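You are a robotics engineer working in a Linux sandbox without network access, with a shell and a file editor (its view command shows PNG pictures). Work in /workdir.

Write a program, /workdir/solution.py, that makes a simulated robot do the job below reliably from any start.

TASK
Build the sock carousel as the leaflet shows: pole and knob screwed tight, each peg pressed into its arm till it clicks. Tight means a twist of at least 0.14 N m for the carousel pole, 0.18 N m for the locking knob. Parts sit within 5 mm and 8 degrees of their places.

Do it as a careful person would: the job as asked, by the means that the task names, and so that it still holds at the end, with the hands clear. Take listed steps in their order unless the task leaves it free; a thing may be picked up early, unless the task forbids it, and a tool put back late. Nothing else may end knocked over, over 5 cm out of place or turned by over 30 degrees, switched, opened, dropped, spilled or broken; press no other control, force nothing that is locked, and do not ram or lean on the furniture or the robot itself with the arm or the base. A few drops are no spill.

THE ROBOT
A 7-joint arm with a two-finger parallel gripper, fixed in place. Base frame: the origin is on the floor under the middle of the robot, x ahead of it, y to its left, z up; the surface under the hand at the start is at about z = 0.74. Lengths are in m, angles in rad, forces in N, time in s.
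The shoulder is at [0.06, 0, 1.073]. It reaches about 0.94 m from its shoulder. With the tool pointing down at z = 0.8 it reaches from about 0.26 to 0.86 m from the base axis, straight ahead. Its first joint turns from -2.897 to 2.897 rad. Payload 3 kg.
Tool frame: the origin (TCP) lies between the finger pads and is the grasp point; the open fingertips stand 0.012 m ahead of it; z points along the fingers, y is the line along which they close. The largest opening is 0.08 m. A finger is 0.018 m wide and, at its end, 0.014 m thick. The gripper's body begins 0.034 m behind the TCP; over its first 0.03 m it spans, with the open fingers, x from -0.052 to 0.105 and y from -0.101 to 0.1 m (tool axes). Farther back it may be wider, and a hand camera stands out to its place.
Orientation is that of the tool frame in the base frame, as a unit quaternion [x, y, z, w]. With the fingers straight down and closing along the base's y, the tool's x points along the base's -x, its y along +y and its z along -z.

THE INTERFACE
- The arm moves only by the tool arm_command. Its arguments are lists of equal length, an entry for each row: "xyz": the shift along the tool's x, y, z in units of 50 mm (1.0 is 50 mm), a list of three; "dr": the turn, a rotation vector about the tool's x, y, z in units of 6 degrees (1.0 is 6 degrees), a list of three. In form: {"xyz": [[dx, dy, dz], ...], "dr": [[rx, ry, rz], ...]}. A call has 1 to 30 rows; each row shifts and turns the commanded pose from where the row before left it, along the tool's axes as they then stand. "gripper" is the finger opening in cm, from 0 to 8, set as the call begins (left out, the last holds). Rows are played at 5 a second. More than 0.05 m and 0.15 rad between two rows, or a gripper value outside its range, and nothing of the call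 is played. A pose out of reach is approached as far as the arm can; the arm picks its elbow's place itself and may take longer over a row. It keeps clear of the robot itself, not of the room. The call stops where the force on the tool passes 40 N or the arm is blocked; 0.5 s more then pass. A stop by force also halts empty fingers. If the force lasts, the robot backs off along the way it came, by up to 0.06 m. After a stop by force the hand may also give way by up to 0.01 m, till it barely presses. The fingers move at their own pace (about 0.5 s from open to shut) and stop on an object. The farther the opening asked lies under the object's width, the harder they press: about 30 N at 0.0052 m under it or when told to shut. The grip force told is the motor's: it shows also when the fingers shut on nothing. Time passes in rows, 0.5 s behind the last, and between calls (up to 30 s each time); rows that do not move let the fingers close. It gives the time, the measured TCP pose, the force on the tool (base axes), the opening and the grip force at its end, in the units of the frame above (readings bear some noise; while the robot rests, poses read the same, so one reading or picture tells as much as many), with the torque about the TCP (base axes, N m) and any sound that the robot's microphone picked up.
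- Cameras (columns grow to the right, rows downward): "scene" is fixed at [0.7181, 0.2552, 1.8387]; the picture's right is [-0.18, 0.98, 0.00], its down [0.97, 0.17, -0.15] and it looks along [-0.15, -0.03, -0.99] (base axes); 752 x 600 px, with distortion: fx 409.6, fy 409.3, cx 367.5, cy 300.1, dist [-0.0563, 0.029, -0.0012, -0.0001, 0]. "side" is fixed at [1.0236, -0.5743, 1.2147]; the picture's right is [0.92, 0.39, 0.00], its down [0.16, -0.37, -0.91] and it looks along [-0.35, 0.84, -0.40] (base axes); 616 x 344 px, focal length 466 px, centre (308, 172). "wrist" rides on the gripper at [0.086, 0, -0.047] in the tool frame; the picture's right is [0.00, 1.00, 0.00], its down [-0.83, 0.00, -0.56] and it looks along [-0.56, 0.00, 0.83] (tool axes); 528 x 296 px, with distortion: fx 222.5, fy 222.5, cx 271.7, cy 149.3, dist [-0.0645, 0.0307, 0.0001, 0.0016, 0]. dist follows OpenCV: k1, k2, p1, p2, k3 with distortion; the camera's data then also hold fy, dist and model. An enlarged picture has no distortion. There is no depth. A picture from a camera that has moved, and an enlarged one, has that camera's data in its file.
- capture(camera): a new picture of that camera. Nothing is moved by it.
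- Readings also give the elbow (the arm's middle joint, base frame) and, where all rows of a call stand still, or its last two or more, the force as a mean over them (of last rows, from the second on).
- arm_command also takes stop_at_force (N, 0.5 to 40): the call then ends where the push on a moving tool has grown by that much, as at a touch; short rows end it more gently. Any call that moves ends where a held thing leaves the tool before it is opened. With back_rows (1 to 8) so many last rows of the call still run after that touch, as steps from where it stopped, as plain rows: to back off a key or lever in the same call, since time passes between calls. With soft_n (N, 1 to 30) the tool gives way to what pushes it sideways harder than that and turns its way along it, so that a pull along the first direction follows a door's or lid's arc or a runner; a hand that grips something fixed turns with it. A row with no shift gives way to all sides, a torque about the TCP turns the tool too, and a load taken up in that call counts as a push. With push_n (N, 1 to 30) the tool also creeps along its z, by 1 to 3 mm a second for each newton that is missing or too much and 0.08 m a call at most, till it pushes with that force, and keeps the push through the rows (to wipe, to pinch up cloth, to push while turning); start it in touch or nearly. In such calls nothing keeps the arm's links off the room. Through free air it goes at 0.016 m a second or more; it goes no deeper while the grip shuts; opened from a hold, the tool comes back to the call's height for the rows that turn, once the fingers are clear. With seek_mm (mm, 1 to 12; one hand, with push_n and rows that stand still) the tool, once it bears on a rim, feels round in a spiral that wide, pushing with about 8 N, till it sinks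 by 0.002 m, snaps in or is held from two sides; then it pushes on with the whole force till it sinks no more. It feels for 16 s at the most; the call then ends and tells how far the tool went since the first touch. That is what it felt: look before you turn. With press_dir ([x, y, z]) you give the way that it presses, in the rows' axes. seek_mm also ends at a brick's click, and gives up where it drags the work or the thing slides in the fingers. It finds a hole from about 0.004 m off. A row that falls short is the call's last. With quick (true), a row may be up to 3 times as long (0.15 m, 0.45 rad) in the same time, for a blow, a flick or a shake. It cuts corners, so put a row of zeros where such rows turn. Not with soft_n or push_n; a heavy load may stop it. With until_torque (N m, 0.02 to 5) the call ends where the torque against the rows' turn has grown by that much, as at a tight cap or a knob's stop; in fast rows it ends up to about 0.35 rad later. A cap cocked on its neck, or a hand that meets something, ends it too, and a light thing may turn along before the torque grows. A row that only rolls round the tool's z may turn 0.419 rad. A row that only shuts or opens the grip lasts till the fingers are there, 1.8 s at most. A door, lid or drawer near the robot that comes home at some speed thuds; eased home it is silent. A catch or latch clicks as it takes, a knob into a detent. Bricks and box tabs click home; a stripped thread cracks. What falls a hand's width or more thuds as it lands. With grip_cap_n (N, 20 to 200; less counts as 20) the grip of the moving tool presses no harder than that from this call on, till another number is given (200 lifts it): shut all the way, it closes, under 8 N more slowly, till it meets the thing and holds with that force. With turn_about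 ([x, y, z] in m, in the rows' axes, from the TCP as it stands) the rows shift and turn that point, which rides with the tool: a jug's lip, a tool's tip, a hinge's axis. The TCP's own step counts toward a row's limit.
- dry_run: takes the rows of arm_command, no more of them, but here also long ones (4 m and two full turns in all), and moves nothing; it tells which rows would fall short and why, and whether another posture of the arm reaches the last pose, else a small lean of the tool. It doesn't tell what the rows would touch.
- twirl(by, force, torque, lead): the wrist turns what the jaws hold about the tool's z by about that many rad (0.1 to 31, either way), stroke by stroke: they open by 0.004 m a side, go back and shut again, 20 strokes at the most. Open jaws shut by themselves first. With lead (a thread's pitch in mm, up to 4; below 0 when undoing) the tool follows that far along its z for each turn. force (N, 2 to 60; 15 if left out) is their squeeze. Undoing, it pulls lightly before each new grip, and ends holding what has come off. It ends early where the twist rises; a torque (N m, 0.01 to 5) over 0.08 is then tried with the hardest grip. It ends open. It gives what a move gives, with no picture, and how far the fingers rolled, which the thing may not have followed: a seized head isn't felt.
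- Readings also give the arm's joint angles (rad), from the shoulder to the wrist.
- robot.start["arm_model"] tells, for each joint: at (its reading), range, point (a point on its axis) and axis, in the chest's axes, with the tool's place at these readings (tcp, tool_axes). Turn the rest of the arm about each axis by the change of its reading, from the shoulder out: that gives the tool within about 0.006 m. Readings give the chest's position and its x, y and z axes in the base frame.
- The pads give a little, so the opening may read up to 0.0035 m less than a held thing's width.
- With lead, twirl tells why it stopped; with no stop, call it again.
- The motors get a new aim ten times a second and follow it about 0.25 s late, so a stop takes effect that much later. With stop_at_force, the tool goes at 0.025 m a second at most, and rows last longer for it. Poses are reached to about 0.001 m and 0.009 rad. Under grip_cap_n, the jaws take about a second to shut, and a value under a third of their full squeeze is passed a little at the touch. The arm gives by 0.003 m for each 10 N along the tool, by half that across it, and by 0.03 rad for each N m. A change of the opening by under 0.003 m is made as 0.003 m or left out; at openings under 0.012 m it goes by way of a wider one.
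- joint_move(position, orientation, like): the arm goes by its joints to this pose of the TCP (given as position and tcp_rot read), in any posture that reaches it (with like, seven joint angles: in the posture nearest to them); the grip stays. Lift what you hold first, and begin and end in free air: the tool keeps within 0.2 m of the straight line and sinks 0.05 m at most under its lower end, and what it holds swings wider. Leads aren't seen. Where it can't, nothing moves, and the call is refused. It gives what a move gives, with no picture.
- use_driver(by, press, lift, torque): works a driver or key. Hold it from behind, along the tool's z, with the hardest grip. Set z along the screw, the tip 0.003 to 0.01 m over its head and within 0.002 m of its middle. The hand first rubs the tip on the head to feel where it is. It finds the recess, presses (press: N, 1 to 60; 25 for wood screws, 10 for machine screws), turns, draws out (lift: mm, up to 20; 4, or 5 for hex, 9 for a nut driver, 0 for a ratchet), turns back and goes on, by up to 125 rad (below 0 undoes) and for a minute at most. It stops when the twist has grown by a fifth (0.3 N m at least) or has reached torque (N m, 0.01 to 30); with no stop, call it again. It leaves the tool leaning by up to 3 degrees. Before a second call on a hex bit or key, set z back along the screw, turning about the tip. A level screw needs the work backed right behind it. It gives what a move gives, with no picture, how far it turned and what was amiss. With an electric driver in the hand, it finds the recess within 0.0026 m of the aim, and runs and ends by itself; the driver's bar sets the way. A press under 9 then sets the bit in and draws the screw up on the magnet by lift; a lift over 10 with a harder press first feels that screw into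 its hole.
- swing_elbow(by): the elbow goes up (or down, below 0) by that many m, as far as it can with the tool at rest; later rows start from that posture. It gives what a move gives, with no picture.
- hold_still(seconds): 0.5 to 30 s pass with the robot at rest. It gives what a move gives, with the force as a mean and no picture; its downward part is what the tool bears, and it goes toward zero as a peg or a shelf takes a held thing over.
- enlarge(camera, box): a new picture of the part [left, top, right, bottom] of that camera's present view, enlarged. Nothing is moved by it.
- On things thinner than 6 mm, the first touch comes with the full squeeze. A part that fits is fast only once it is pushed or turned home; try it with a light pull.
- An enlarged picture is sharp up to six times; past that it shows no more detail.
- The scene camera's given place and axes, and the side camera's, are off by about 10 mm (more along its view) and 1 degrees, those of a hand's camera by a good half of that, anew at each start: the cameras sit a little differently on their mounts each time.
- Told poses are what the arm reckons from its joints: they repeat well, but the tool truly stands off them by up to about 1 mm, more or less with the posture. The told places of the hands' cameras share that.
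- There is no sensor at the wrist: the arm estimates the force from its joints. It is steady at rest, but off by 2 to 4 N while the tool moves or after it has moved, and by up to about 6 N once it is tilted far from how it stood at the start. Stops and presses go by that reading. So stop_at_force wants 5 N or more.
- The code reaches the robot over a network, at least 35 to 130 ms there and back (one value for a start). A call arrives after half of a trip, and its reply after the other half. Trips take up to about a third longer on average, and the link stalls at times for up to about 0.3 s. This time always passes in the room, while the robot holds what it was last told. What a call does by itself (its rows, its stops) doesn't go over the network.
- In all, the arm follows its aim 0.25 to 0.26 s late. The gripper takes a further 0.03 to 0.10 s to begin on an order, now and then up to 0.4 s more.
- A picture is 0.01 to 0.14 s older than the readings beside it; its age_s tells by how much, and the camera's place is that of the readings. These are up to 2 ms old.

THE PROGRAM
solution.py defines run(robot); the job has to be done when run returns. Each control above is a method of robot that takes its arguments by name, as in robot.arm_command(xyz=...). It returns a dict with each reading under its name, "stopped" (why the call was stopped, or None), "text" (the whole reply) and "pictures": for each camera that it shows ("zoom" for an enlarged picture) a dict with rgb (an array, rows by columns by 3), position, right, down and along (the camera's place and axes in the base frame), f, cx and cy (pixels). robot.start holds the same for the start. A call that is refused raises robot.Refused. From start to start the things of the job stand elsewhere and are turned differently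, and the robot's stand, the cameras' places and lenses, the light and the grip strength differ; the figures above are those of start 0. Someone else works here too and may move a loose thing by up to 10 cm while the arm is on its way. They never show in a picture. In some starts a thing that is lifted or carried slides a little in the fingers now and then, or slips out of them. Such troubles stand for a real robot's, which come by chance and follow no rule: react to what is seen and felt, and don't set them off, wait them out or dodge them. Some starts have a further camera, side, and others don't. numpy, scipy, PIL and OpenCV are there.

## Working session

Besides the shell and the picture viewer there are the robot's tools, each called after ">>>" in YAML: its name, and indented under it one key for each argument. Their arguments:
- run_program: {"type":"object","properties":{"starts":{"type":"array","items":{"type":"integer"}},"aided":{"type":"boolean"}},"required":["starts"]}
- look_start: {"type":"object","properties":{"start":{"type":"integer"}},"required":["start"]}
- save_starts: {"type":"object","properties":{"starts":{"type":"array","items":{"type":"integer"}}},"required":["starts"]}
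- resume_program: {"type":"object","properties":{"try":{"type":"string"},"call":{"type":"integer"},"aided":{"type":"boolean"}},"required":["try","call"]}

Start 0 reads:
time_s: 0.0
position: [0.3348, 0.4195, 1.0558]
tcp_rot: [0.0, 1.0, 0.0, 0.0]
wrist_force: [0.0, 0.1, 0.1]
wrist_torque: [0.01, 0.01, -0.01]
opening: 0.0801
grasp_force: 0.0
joint angles: [0.984, -0.12, 0.005, 2.251, 0.0, 1.011, 0.991]
elbow: [0.0838, 0.037, 1.397]
chest position: [0.0001, -0.0001, 1.0729]
chest axes: [[1.0, 0.0, 0.0], [0.0, 1.0, 0.0], [0.0, 0.0, 1.0]]
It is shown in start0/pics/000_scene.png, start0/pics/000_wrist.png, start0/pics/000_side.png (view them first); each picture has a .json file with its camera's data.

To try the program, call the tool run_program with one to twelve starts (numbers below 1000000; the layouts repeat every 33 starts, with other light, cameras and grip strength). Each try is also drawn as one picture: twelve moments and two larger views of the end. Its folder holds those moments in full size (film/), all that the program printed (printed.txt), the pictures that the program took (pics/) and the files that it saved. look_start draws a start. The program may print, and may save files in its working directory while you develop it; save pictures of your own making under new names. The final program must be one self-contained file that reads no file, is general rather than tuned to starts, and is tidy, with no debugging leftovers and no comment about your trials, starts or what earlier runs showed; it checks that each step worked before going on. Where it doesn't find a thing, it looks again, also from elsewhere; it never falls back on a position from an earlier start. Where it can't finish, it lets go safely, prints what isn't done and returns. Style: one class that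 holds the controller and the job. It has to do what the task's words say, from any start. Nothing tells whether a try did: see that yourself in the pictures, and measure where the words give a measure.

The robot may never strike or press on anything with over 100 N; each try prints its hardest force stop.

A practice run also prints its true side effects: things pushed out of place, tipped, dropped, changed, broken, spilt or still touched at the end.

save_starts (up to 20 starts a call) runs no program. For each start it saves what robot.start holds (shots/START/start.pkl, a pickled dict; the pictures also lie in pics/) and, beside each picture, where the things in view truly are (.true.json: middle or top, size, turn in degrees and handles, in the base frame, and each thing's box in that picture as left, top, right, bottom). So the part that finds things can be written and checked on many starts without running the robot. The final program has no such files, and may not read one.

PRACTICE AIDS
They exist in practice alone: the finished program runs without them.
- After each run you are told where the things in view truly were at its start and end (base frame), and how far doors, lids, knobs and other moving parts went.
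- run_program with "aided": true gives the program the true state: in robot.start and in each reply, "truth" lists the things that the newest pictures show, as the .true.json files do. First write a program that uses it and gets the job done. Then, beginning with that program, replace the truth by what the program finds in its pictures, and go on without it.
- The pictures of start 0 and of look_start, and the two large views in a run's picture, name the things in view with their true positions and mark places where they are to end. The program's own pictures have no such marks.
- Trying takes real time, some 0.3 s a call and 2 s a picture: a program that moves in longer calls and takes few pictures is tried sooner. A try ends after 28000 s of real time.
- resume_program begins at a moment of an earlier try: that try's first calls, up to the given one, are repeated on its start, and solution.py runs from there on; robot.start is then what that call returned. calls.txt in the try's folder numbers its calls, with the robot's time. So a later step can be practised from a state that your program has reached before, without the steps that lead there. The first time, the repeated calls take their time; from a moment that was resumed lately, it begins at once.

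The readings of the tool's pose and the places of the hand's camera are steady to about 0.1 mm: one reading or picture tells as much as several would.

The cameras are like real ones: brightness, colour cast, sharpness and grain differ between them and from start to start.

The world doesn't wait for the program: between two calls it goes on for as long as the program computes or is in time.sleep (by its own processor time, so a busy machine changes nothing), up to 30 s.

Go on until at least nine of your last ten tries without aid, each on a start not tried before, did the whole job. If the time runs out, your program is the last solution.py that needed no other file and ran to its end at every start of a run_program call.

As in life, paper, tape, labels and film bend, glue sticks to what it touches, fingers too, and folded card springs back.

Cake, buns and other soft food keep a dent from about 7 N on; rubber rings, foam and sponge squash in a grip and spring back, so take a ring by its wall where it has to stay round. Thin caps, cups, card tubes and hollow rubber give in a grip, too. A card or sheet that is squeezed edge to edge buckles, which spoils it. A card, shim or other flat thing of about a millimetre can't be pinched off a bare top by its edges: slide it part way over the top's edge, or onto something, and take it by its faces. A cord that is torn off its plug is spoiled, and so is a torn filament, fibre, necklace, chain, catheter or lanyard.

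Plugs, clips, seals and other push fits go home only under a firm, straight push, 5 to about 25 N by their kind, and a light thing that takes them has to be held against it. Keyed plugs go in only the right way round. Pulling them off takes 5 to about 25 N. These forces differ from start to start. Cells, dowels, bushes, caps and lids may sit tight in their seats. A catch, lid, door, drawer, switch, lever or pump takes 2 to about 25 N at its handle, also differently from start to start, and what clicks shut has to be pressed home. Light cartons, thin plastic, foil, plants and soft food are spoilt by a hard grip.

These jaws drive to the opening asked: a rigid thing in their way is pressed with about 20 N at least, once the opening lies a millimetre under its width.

```bash
cd /workdir; ls -laR . | head -50; cat start0/pics/*.json; nproc; free -g; python3 -c "import numpy, scipy, cv2, PIL; print(numpy.__version__, scipy.__version__, cv2.__version__, PIL.__version__)"; python3 --version
```

```text
.:
total 16
drwxr-xr-x  4 agent agent 4096 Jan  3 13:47 .
drwxr-xr-x 22 root  root  4096 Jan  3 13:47 ..
drwxr-xr-x  2 agent agent 4096 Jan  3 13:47 pics
drwxr-xr-x  3 agent agent 4096 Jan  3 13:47 start0

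./pics:
total 8
drwxr-xr-x 2 agent agent 4096 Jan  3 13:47 .
drwxr-xr-x 4 agent agent 4096 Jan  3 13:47 ..

./start0:
total 12
drwxr-xr-x 3 agent agent 4096 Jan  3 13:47 .
drwxr-xr-x 4 agent agent 4096 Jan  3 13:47 ..
drwxr-xr-x 2 agent agent 4096 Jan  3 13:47 pics

./start0/pics:
total 1216
drwxr-xr-x 2 agent agent   4096 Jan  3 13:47 .
drwxr-xr-x 3 agent agent   4096 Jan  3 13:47 ..
-rw-r--r-- 1 agent agent    275 Jan  1  1970 000_scene.json
-rw-r--r-- 1 agent agent 610349 Jan  1  1970 000_scene.png
-rw-r--r-- 1 agent agent    197 Jan  1  1970 000_side.json
-rw-r--r-- 1 agent agent 378778 Jan  1  1970 000_side.png
-rw-r--r-- 1 agent agent    274 Jan  1  1970 000_wrist.json
-rw-r--r-- 1 agent agent 226493 Jan  1  1970 000_wrist.png
{"position": [0.7181, 0.2552, 1.8387], "right": [-0.177, 0.9842, 0.0], "down": [0.9732, 0.175, -0.1491], "along": [-0.1467, -0.0264, -0.9888], "f": 409.6, "cx": 367.5, "cy": 300.1, "fy": 409.3, "dist": [-0.0563, 0.029, -0.0012, -0.0001, 0], "model": "radial", "age_s": 0.086}{"position": [1.0236, -0.5743, 1.2147], "right": [0.9224, 0.3862, 0.0], "down": [0.1562, -0.373, -0.9146], "along": [-0.3532, 0.8437, -0.4043], "f": 466.0, "cx": 308.0, "cy": 172.0, "age_s": 0.081}{"position": [0.2482, 0.4193, 1.1025], "right": [-0.0005, 1.0, 0.0012], "down": [0.8263, -0.0003, 0.5632], "along": [0.5632, 0.0013, -0.8263], "f": 222.5, "cx": 271.7, "cy": 149.3, "fy": 222.5, "dist": [-0.0645, 0.0307, 0.0001, 0.0016, 0], "model": "radial", "age_s": 0.032}2
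               total        used        free      shared  buff/cache   available
Mem:               3           0           3           0           0           3
Swap:              0           0           0
2.3.5 1.16.1 4.12.0 12.3.0
Python 3.13.15
```

View /workdir/start0/pics/000_scene.png

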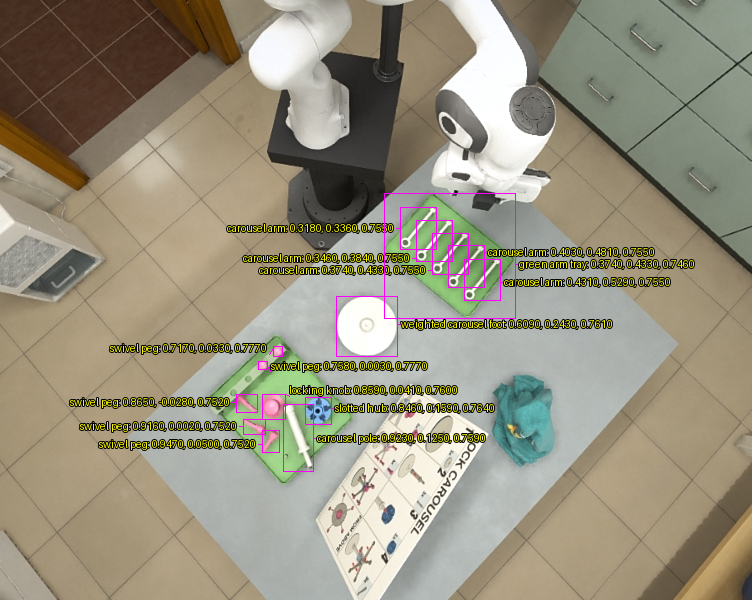

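View /workdir/start0/pics/000_wrist.png

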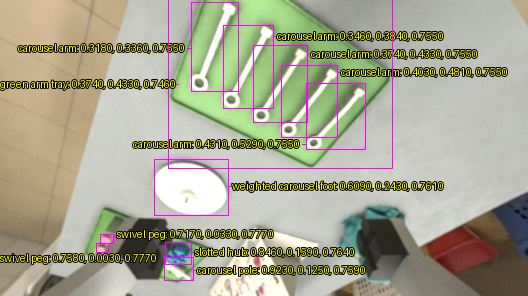

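View /workdir/start0/pics/000_side.png

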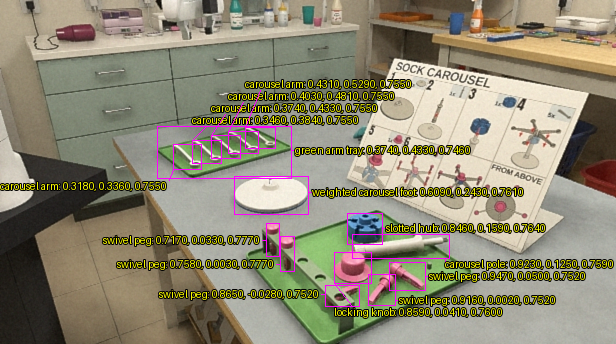

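>>> save_starts:
  starts: [0,1,2,3,4,5,6,7,8,9,10,11,12,13,14,15,16,17,18,19]

```text
shots/0: start.pkl, pics/000_scene.true.json, pics/000_wrist.true.json, pics/000_side.true.json
shots/1: start.pkl, pics/000_scene.true.json, pics/000_wrist.true.json, pics/000_side.true.json
shots/2: start.pkl, pics/000_scene.true.json, pics/000_wrist.true.json, pics/000_side.true.json
shots/3: start.pkl, pics/000_scene.true.json, pics/000_wrist.true.json, pics/000_side.true.json
shots/4: start.pkl, pics/000_scene.true.json, pics/000_wrist.true.json, pics/000_side.true.json
shots/5: start.pkl, pics/000_scene.true.json, pics/000_wrist.true.json, pics/000_side.true.json
shots/6: start.pkl, pics/000_scene.true.json, pics/000_wrist.true.json, pics/000_side.true.json
shots/7: start.pkl, pics/000_scene.true.json, pics/000_wrist.true.json, pics/000_side.true.json
shots/8: start.pkl, pics/000_scene.true.json, pics/000_wrist.true.json, pics/000_side.true.json
shots/9: start.pkl, pics/000_scene.true.json, pics/000_wrist.true.json, pics/000_side.true.json
shots/10: start.pkl, pics/000_scene.true.json, pics/000_wrist.true.json, pics/000_side.true.json
shots/11: start.pkl, pics/000_scene.true.json, pics/000_wrist.true.json, pics/000_side.true.json
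shots/12: start.pkl, pics/000_scene.true.json, pics/000_wrist.true.json, pics/000_side.true.json
shots/13: start.pkl, pics/000_scene.true.json, pics/000_wrist.true.json, pics/000_side.true.json
shots/14: start.pkl, pics/000_scene.true.json, pics/000_wrist.true.json, pics/000_side.true.json
shots/15: start.pkl, pics/000_scene.true.json, pics/000_wrist.true.json, pics/000_side.true.json
shots/16: start.pkl, pics/000_scene.true.json, pics/000_wrist.true.json, pics/000_side.true.json
shots/17: start.pkl, pics/000_scene.true.json, pics/000_wrist.true.json, pics/000_side.true.json
shots/18: start.pkl, pics/000_scene.true.json, pics/000_wrist.true.json, pics/000_side.true.json
shots/19: start.pkl, pics/000_scene.true.json, pics/000_wrist.true.json, pics/000_side.true.json
```

```bash
cd /workdir; cat > solution.py <<'EOF'
import numpy as np, pickle
from PIL import Image
def run(robot):
    print({k:v for k,v in robot.start.items() if k not in('pictures',)})
    for cam,box in [('side',[340,50,600,260]),('side',[370,55,490,150]),('side',[470,70,590,165]),('side',[345,120,465,215]),('side',[440,140,560,250]),
                    ('side',[240,200,470,344]),('side',[150,110,320,220]),('scene',[210,330,360,490]),('scene',[380,190,520,320]),('scene',[325,285,410,365]),('scene',[310,390,500,600])]:
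        r=robot.enlarge(camera=cam,box=box)
        p=r['pictures']['zoom']
        print(r['text'])
        print({k:(v if k!='rgb' else v.shape) for k,v in p.items()})
EOF
```

```text
(no output)
```

>>> run_program:
  starts: [0]
  aided: true

```text
start 0: the program ran to its end; ended at 2 s after 11 calls; force stops 0; side effects: none; picture: runs/002_start0/film.png
truly, at the start (base frame, m): weighted carousel foot middle [0.609, 0.243, 0.761], turned -83.0 degrees; slotted hub middle [0.846, 0.159, 0.764], turned 114.0 degrees; carousel arm middle [0.318, 0.336, 0.755], turned -30.0 degrees; carousel arm middle [0.346, 0.384, 0.755], turned -30.0 degrees; carousel arm middle [0.374, 0.433, 0.755], turned -30.0 degrees; carousel arm middle [0.403, 0.481, 0.755], turned -30.0 degrees; carousel arm middle [0.431, 0.529, 0.755], turned -30.0 degrees; carousel pole middle [0.923, 0.125, 0.759], turned -148.0 degrees; locking knob middle [0.859, 0.041, 0.76], turned -36.0 degrees; swivel peg middle [0.717, 0.033, 0.777], turned -36.0 degrees; swivel peg middle [0.758, 0.003, 0.777], turned -36.0 degrees; swivel peg middle [0.916, 0.002, 0.752], turned -105.0 degrees; swivel peg middle [0.865, -0.028, 0.752], turned 61.0 degrees; swivel peg middle [0.947, 0.05, 0.752], turned -22.0 degrees; green arm tray middle [0.374, 0.433, 0.746], turned -30.0 degrees
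truly, at the end (base frame, m): weighted carousel foot middle [0.609, 0.243, 0.761], turned -83.0 degrees; slotted hub middle [0.846, 0.159, 0.764], turned 114.0 degrees; carousel arm middle [0.318, 0.336, 0.755], turned -30.0 degrees; carousel arm middle [0.346, 0.384, 0.755], turned -30.0 degrees; carousel arm middle [0.374, 0.433, 0.755], turned -30.0 degrees; carousel arm middle [0.403, 0.481, 0.755], turned -30.0 degrees; carousel arm middle [0.431, 0.529, 0.755], turned -30.0 degrees; carousel pole middle [0.923, 0.125, 0.759], turned -148.0 degrees; locking knob middle [0.859, 0.041, 0.76], turned -36.0 degrees; swivel peg middle [0.717, 0.033, 0.777], turned -36.0 degrees; swivel peg middle [0.758, 0.003, 0.777], turned -36.0 degrees; swivel peg middle [0.916, 0.002, 0.752], turned -105.0 degrees; swivel peg middle [0.865, -0.028, 0.752], turned 61.0 degrees; swivel peg middle [0.947, 0.05, 0.752], turned -22.0 degrees; green arm tray middle [0.374, 0.433, 0.746], turned -30.0 degrees
 1687.5, 'cx': -495.9, 'cy': 369.3, 'age_s': 0.107, 'rgb': (344, 616, 3)}
3.62 times; it has an f, cx and cy of its own
{'position': array([ 1.0236, -0.5743,  1.2147]), 'right': array([0.9224, 0.3862, 0.    ]), 'down': array([ 0.1562, -0.373 , -0.9146]), 'along': array([-0.3532,  0.8437, -0.4043]), 'f': 1687.5, 'cx': -43.2, 'cy': 188.3, 'age_s': 0.113, 'rgb': (344, 616, 3)}
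3.13 times; it has an f, cx and cy of its own
{'position': array([ 1.0236, -0.5743,  1.2147]), 'right': array([0.9224, 0.3862, 0.    ]), 'down': array([ 0.1562, -0.373 , -0.9146]), 'along': array([-0.3532,  0.8437, -0.4043]), 'f': 1457.4, 'cx': -292.4, 'cy': 100.1, 'age_s': 0.109, 'rgb': (344, 616, 3)}
2.39 times; it has an f, cx and cy of its own
{'position': array([ 1.0236, -0.5743,  1.2147]), 'right': array([0.9224, 0.3862, 0.    ]), 'down': array([ 0.1562, -0.373 , -0.9146]), 'along': array([-0.3532,  0.8437, -0.4043]), 'f': 1113.3, 'cx': 195.7, 'cy': -66.9, 'age_s': 0.115, 'rgb': (344, 616, 3)}
3.13 times; it has an f, cx and cy of its own
{'position': array([ 1.0236, -0.5743,  1.2147]), 'right': array([0.9224, 0.3862, 0.    ]), 'down': array([ 0.1562, -0.373 , -0.9146]), 'along': array([-0.3532,  0.8437, -0.4043]), 'f': 1457.4, 'cx': 536.3, 'cy': 193.9, 'age_s': 0.101, 'rgb': (344, 616, 3)}
3.66 times; it has an f, cx and cy of its own
{'position': array([0.7181, 0.2552, 1.8387]), 'right': array([-0.177 ,  0.9842,  0.    ]), 'down': array([ 0.9732,  0.175 , -0.1491]), 'along': array([-0.1467, -0.0264, -0.9888]), 'f': 1497.9, 'cx': 683.0, 'cy': -109.5, 'age_s': 0.112, 'rgb': (599, 752, 3)}
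4.56 times; it has an f, cx and cy of its own
{'position': array([0.7181, 0.2552, 1.8387]), 'right': array([-0.177 ,  0.9842,  0.    ]), 'down': array([ 0.9732,  0.175 , -0.1491]), 'along': array([-0.1467, -0.0264, -0.9888]), 'f': 1867.9, 'cx': -3.9, 'cy': 507.0, 'age_s': 0.109, 'rgb': (599, 752, 3)}
7.47 times; it has an f, cx and cy of its own
{'position': array([0.7181, 0.2552, 1.8387]), 'right': array([-0.177 ,  0.9842,  0.    ]), 'down': array([ 0.9732,  0.175 , -0.1491]), 'along': array([-0.1467, -0.0264, -0.9888]), 'f': 3059.2, 'cx': 375.9, 'cy': 112.5, 'age_s': 0.058, 'rgb': (599, 752, 3)}
2.74 times; it has an f, cx and cy of its own
{'position': array([0.7181, 0.2552, 1.8387]), 'right': array([-0.177 ,  0.9842,  0.    ]), 'down': array([ 0.9732,  0.175 , -0.1491]), 'along': array([-0.1467, -0.0264, -0.9888]), 'f': 1123.3, 'cx': 269.9, 'cy': -247.7, 'age_s': 0.054, 'rgb': (599, 752, 3)}
```

```bash
cd /workdir; ls -R runs/002_start0; head -c 5000 runs/002_start0/printed.txt; cat shots/0/pics/000_scene.true.json
```

```text
runs/002_start0:
calls.txt
film
film.png
pics
printed.txt
solution.py

runs/002_start0/film:
00_0s.png
01_0s.png
02_0s.png
03_0s.png
04_0s.png
05_0s.png
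06_2s.png
07_2s.png
08_2s.png
09_2s.png
10_2s.png
11_2s.png

runs/002_start0/pics:
000_scene.json
000_scene.png
000_side.json
000_side.png
000_wrist.json
000_wrist.png
001_zoom.json
001_zoom.png
002_zoom.json
002_zoom.png
003_zoom.json
003_zoom.png
004_zoom.json
004_zoom.png
005_zoom.json
005_zoom.png
006_zoom.json
006_zoom.png
007_zoom.json
007_zoom.png
008_zoom.json
008_zoom.png
009_zoom.json
009_zoom.png
010_zoom.json
010_zoom.png
011_zoom.json
011_zoom.png
{'stopped': None, 'text': 'time_s: 0.0\nposition: [0.3348, 0.4195, 1.0558]\ntcp_rot: [0.0, 1.0, 0.0, 0.0]\nwrist_force: [0.0, 0.1, 0.1]\nwrist_torque: [0.01, 0.01, -0.01]\nopening: 0.0801\ngrasp_force: 0.0\njoint angles: [0.984, -0.12, 0.005, 2.251, 0.0, 1.011, 0.991]\nelbow: [0.0838, 0.037, 1.397]\nchest position: [0.0001, -0.0001, 1.0729]\nchest axes: [[1.0, 0.0, 0.0], [0.0, 1.0, 0.0], [0.0, 0.0, 1.0]]', 'time_s': 0.0, 'position': [0.3348, 0.4195, 1.0558], 'tcp_rot': [0.0, 1.0, 0.0, 0.0], 'wrist_force': [0.0, 0.1, 0.1], 'wrist_torque': [0.01, 0.01, -0.01], 'opening': 0.0801, 'grasp_force': 0.0, 'joint angles': [0.984, -0.12, 0.005, 2.251, 0.0, 1.011, 0.991], 'elbow': [0.0838, 0.037, 1.397], 'chest position': [0.0001, -0.0001, 1.0729], 'chest axes': [[1.0, 0.0, 0.0], [0.0, 1.0, 0.0], [0.0, 0.0, 1.0]], 'truth': [{'name': 'weighted carousel foot', 'centre': [0.609, 0.243, 0.761], 'size': [0.16, 0.16, 0.042], 'yaw': -83.0, 'tilt': 0, 'foot_top_z': [0.74, 0.782]}, {'name': 'slotted hub', 'centre': [0.846, 0.159, 0.764], 'size': [0.064, 0.064, 0.04], 'yaw': 114.0, 'tilt': 0, 'foot_top_z': [0.744, 0.784]}, {'name': 'carousel arm', 'centre': [0.318, 0.336, 0.755], 'size': [0.136, 0.026, 0.022], 'yaw': -30.0, 'tilt': 0, 'foot_top_z': [0.744, 0.766]}, {'name': 'carousel arm', 'centre': [0.346, 0.384, 0.755], 'size': [0.136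, 0.026, 0.022], 'yaw': -30.0, 'tilt': 0, 'foot_top_z': [0.744, 0.766]}, {'name': 'carousel arm', 'centre': [0.374, 0.433, 0.755], 'size': [0.136, 0.026, 0.022], 'yaw': -30.0, 'tilt': 0, 'foot_top_z': [0.744, 0.766]}, {'name': 'carousel arm', 'centre': [0.403, 0.481, 0.755], 'size': [0.136, 0.026, 0.022], 'yaw': -30.0, 'tilt': 0, 'foot_top_z': [0.744, 0.766]}, {'name': 'carousel arm', 'centre': [0.431, 0.529, 0.755], 'size': [0.136, 0.026, 0.022], 'yaw': -30.0, 'tilt': 0, 'foot_top_z': [0.744, 0.766]}, {'name': 'carousel pole', 'centre': [0.923, 0.125, 0.759], 'size': [0.032, 0.032, 0.172], 'yaw': -148.0, 'tilt': 88, 'foot_top_z': [0.74, 0.778]}, {'name': 'locking knob', 'centre': [0.859, 0.041, 0.76], 'size': [0.058, 0.058, 0.032], 'yaw': -36.0, 'tilt': 0, 'foot_top_z': [0.744, 0.776]}, {'name': 'swivel peg', 'centre': [0.717, 0.033, 0.777], 'size': [0.022, 0.022, 0.06], 'yaw': -36.0, 'tilt': 0, 'foot_top_z': [0.747, 0.807]}, {'name': 'swivel peg', 'centre': [0.758, 0.003, 0.777], 'size': [0.022, 0.022, 0.06], 'yaw': -36.0, 'tilt': 0, 'foot_top_z': [0.747, 0.807]}, {'name': 'swivel peg', 'centre': [0.916, 0.002, 0.752], 'size': [0.022, 0.022, 0.06], 'yaw': -105.0, 'tilt': 82, 'foot_top_z': [0.737, 0.768]}, {'name': 'swivel peg', 'centre': [0.865, -0.028, 0.752], 'size': [0.022, 0.022, 0.06], 'yaw': 61.0, 'tilt': 82, 'foot_top_z': [0.737, 0.768]}, {'name': 'swivel peg', 'centre': [0.947, 0.05, 0.752], 'size': [0.022, 0.022, 0.06], 'yaw': -22.0, 'tilt': 82, 'foot_top_z': [0.737, 0.768]}, {'name': 'green arm tray', 'centre': [0.374, 0.433, 0.746], 'size': [0.22, 0.3, 0.012], 'yaw': -30.0, 'tilt': 0, 'foot_top_z': [0.74, 0.752]}], 'arm_model': {'at': [0.98524, -0.12043, 0.00576, 2.25078, 0.0007, 1.01072, 0.99082], 'range': [[-2.86234, 2.86234], [-1.72788, 1.72788], [-2.86234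, 2.86234], [0.10472, 3.03687], [-2.86234, 2.86234], [-0.57596, 3.12414], [-3.64774, 2.07694]], 'point': [[0.06, 0.0, 0.0], [0.06, 0.0, 0.0], [0.039, -0.0317, 0.3137], [0.0839, 0.0369, 0.3236], [0.2863, 0.3457, 0.1898], [0.2863, 0.3457, 0.1898], [0.3345, 0.4193, 0.0828]], 'axis': [[0.0, 0.0, 1.0], [-0.8334, 0.5527, 0.0], [-0.0665, -0.1002, 0.9927], [-0.8365, 0.5479, -0.0007], [0.4647, 0.7088, -0.5307], [-0.8363, 0.5482, 0.0], [0.0004, 0.0005, -1.0]], 'slides': [False, False, False, False, False, False, False], 'tcp': [0.3346, 0.4194, -0.0172], 'tool_axes': [[-1.0, 0.0003, -0.0004], [0.0003, 1.0, 0.0005], [0.0004, 0.0005, -1.0]]}}
1.64 times; it has an f, cx and cy of its own
{'position': array([ 1.0236, -0.5743,  1.2147]), 'right': array([0.9224, 0.3862, 0.    ]), 'down': array([ 0.1562, -0.373 , -0.9146]), 'along': array([-0.3532,  0.8437, -0.4043]), 'f': 763.4, 'cx': 111.5, 'cy': 199.8, 'age_s': 0.067, 'rgb': (344, 616, 3)}
3.62 times; it has an f, cx and cy of its own
{'position': array([ 1.0236, -0.5743,  1.2147]), 'right': array([0.9224, 0.3862, 0.    ]), 'down': array([ 0.1562, -0.373 , -0.9146]), 'along': array([-0.3532,  0.8437, -0.4043]), 'f': 1687.5, 'cx': -133.8, 'cy': 423.7, 'age_s': 0.054, 'rgb': (344, 616, 3)}
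3.62 times; it has an f, cx and cy of its own
{'position': array([ 1.0236, -0.5743,  1.2147]), 'right': array([0.9224, 0.3862, 0.    ]), 'down': array([ 0.1562, -0.373 , -0.9146]), 'along': array([-0.3532,  0.8437, -0.4043]), 'f': 1687.5, 'cx': -495.9, 'cy': 369.3, 'age_s': 0.107, 'rgb': (344, 616, 3)}
3.62 times; it has an f, cx and cy of its own
{'position': array([ 1.0236, -0.5743,  1.2147]), 'right': array([0.9224, 0.3862, 0.    ]), 'down': array([ 0.1562, -0.373 , -0.9146]), 'along': array([-0.3532,  0.8437, -0.4043]), 'f': 1687.5, 'cx': -43.2, 'cy': 188.3, 'age_s': 0.113, 'rgb': (344, 616, 3)}
3.13 times;{"time_s": 0.0, "things": [{"name": "weighted carousel foot", "centre": [0.609, 0.243, 0.761], "size": [0.16, 0.16, 0.042], "yaw": -83.0, "tilt": 0, "foot_top_z": [0.74, 0.782], "box": [336, 296, 397, 356]}, {"name": "slotted hub", "centre": [0.846, 0.159, 0.764], "size": [0.064, 0.064, 0.04], "yaw": 114.0, "tilt": 0, "foot_top_z": [0.744, 0.784], "box": [305, 397, 331, 424]}, {"name": "carousel arm", "centre": [0.318, 0.336, 0.755], "size": [0.136, 0.026, 0.022], "yaw": -30.0, "tilt": 0, "foot_top_z": [0.744, 0.766], "box": [400, 207, 436, 249]}, {"name": "carousel arm", "centre": [0.346, 0.384, 0.755], "size": [0.136, 0.026, 0.022], "yaw": -30.0, "tilt": 0, "foot_top_z": [0.744, 0.766], "box": [416, 220, 452, 261]}, {"name": "carousel arm", "centre": [0.374, 0.433, 0.755], "size": [0.136, 0.026, 0.022], "yaw": -30.0, "tilt": 0, "foot_top_z": [0.744, 0.766], "box": [432, 233, 468, 274]}, {"name": "carousel arm", "centre": [0.403, 0.481, 0.755], "size": [0.136, 0.026, 0.022], "yaw": -30.0, "tilt": 0, "foot_top_z": [0.744, 0.766], "box": [448, 245, 484, 287]}, {"name": "carousel arm", "centre": [0.431, 0.529, 0.755], "size": [0.136, 0.026, 0.022], "yaw": -30.0, "tilt":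 0, "foot_top_z": [0.744, 0.766], "box": [464, 259, 500, 300]}, {"name": "carousel pole", "centre": [0.923, 0.125, 0.759], "size": [0.032, 0.032, 0.172], "yaw": -148.0, "tilt": 88, "foot_top_z": [0.74, 0.778], "box": [283, 404, 313, 471]}, {"name": "locking knob", "centre": [0.859, 0.041, 0.76], "size": [0.058, 0.058, 0.032], "yaw": -36.0, "tilt": 0, "foot_top_z": [0.744, 0.776], "box": [262, 394, 285, 419]}, {"name": "swivel peg", "centre": [0.717, 0.033, 0.777], "size": [0.022, 0.022, 0.06], "yaw": -36.0, "tilt": 0, "foot_top_z": [0.747, 0.807], "box": [273, 346, 282, 356]}, {"name": "swivel peg", "centre": [0.758, 0.003, 0.777], "size": [0.022, 0.022, 0.06], "yaw": -36.0, "tilt": 0, "foot_top_z": [0.747, 0.807], "box": [258, 361, 267, 369]}, {"name": "swivel peg", "centre": [0.916, 0.002, 0.752], "size": [0.022, 0.022, 0.06], "yaw": -105.0, "tilt": 82, "foot_top_z": [0.737, 0.768], "box": [243, 419, 265, 434]}, {"name": "swivel peg", "centre": [0.865, -0.028, 0.752], "size": [0.022, 0.022, 0.06], "yaw": 61.0, "tilt": 82, "foot_top_z": [0.737, 0.768], "box": [236, 394, 257, 412]}, {"name": "swivel peg", "centre": [0.947, 0.05, 0.752], "size": [0.022, 0.022, 0.06], "yaw": -22.0, "tilt": 82, "foot_top_z": [0.737, 0.768], "box": [262, 430, 279, 452]}, {"name": "green arm tray", "centre": [0.374, 0.433, 0.746], "size": [0.22, 0.3, 0.012], "yaw": -30.0, "tilt": 0, "foot_top_z": [0.74, 0.752], "box": [384, 193, 515, 318]}]}
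```

```bash
cd /workdir; mkdir -p v; cat > mont.py <<'EOF'
import sys
from PIL import Image
def mont(files,out,cols=2,scale=1.0):
    ims=[Image.open(f).convert('RGB') for f in files]
    ims=[i.resize((int(i.width*scale),int(i.height*scale)),Image.LANCZOS) for i in ims]
    w=max(i.width for i in ims);h=max(i.height for i in ims)
    rows=(len(ims)+cols-1)//cols
    M=Image.new('RGB',(w*cols,h*rows))
    for k,i in enumerate(ims): M.paste(i,((k%cols)*w,(k//cols)*h))
    M.save(out)
if __name__=='__main__':
    mont(sys.argv[4:],sys.argv[1],int(sys.argv[2]),float(sys.argv[3]))
EOF
python3 mont.py v/a.png 2 1.3 runs/002_start0/pics/00[2-5]_zoom.png; python3 mont.py v/b.png 2 1.3 runs/002_start0/pics/00[167]_zoom.png;python3 mont.py v/c.png 2 1 runs/002_start0/pics/00[89]_zoom.png runs/002_start0/pics/01[01]_zoom.png
```

```text
(no output)
```

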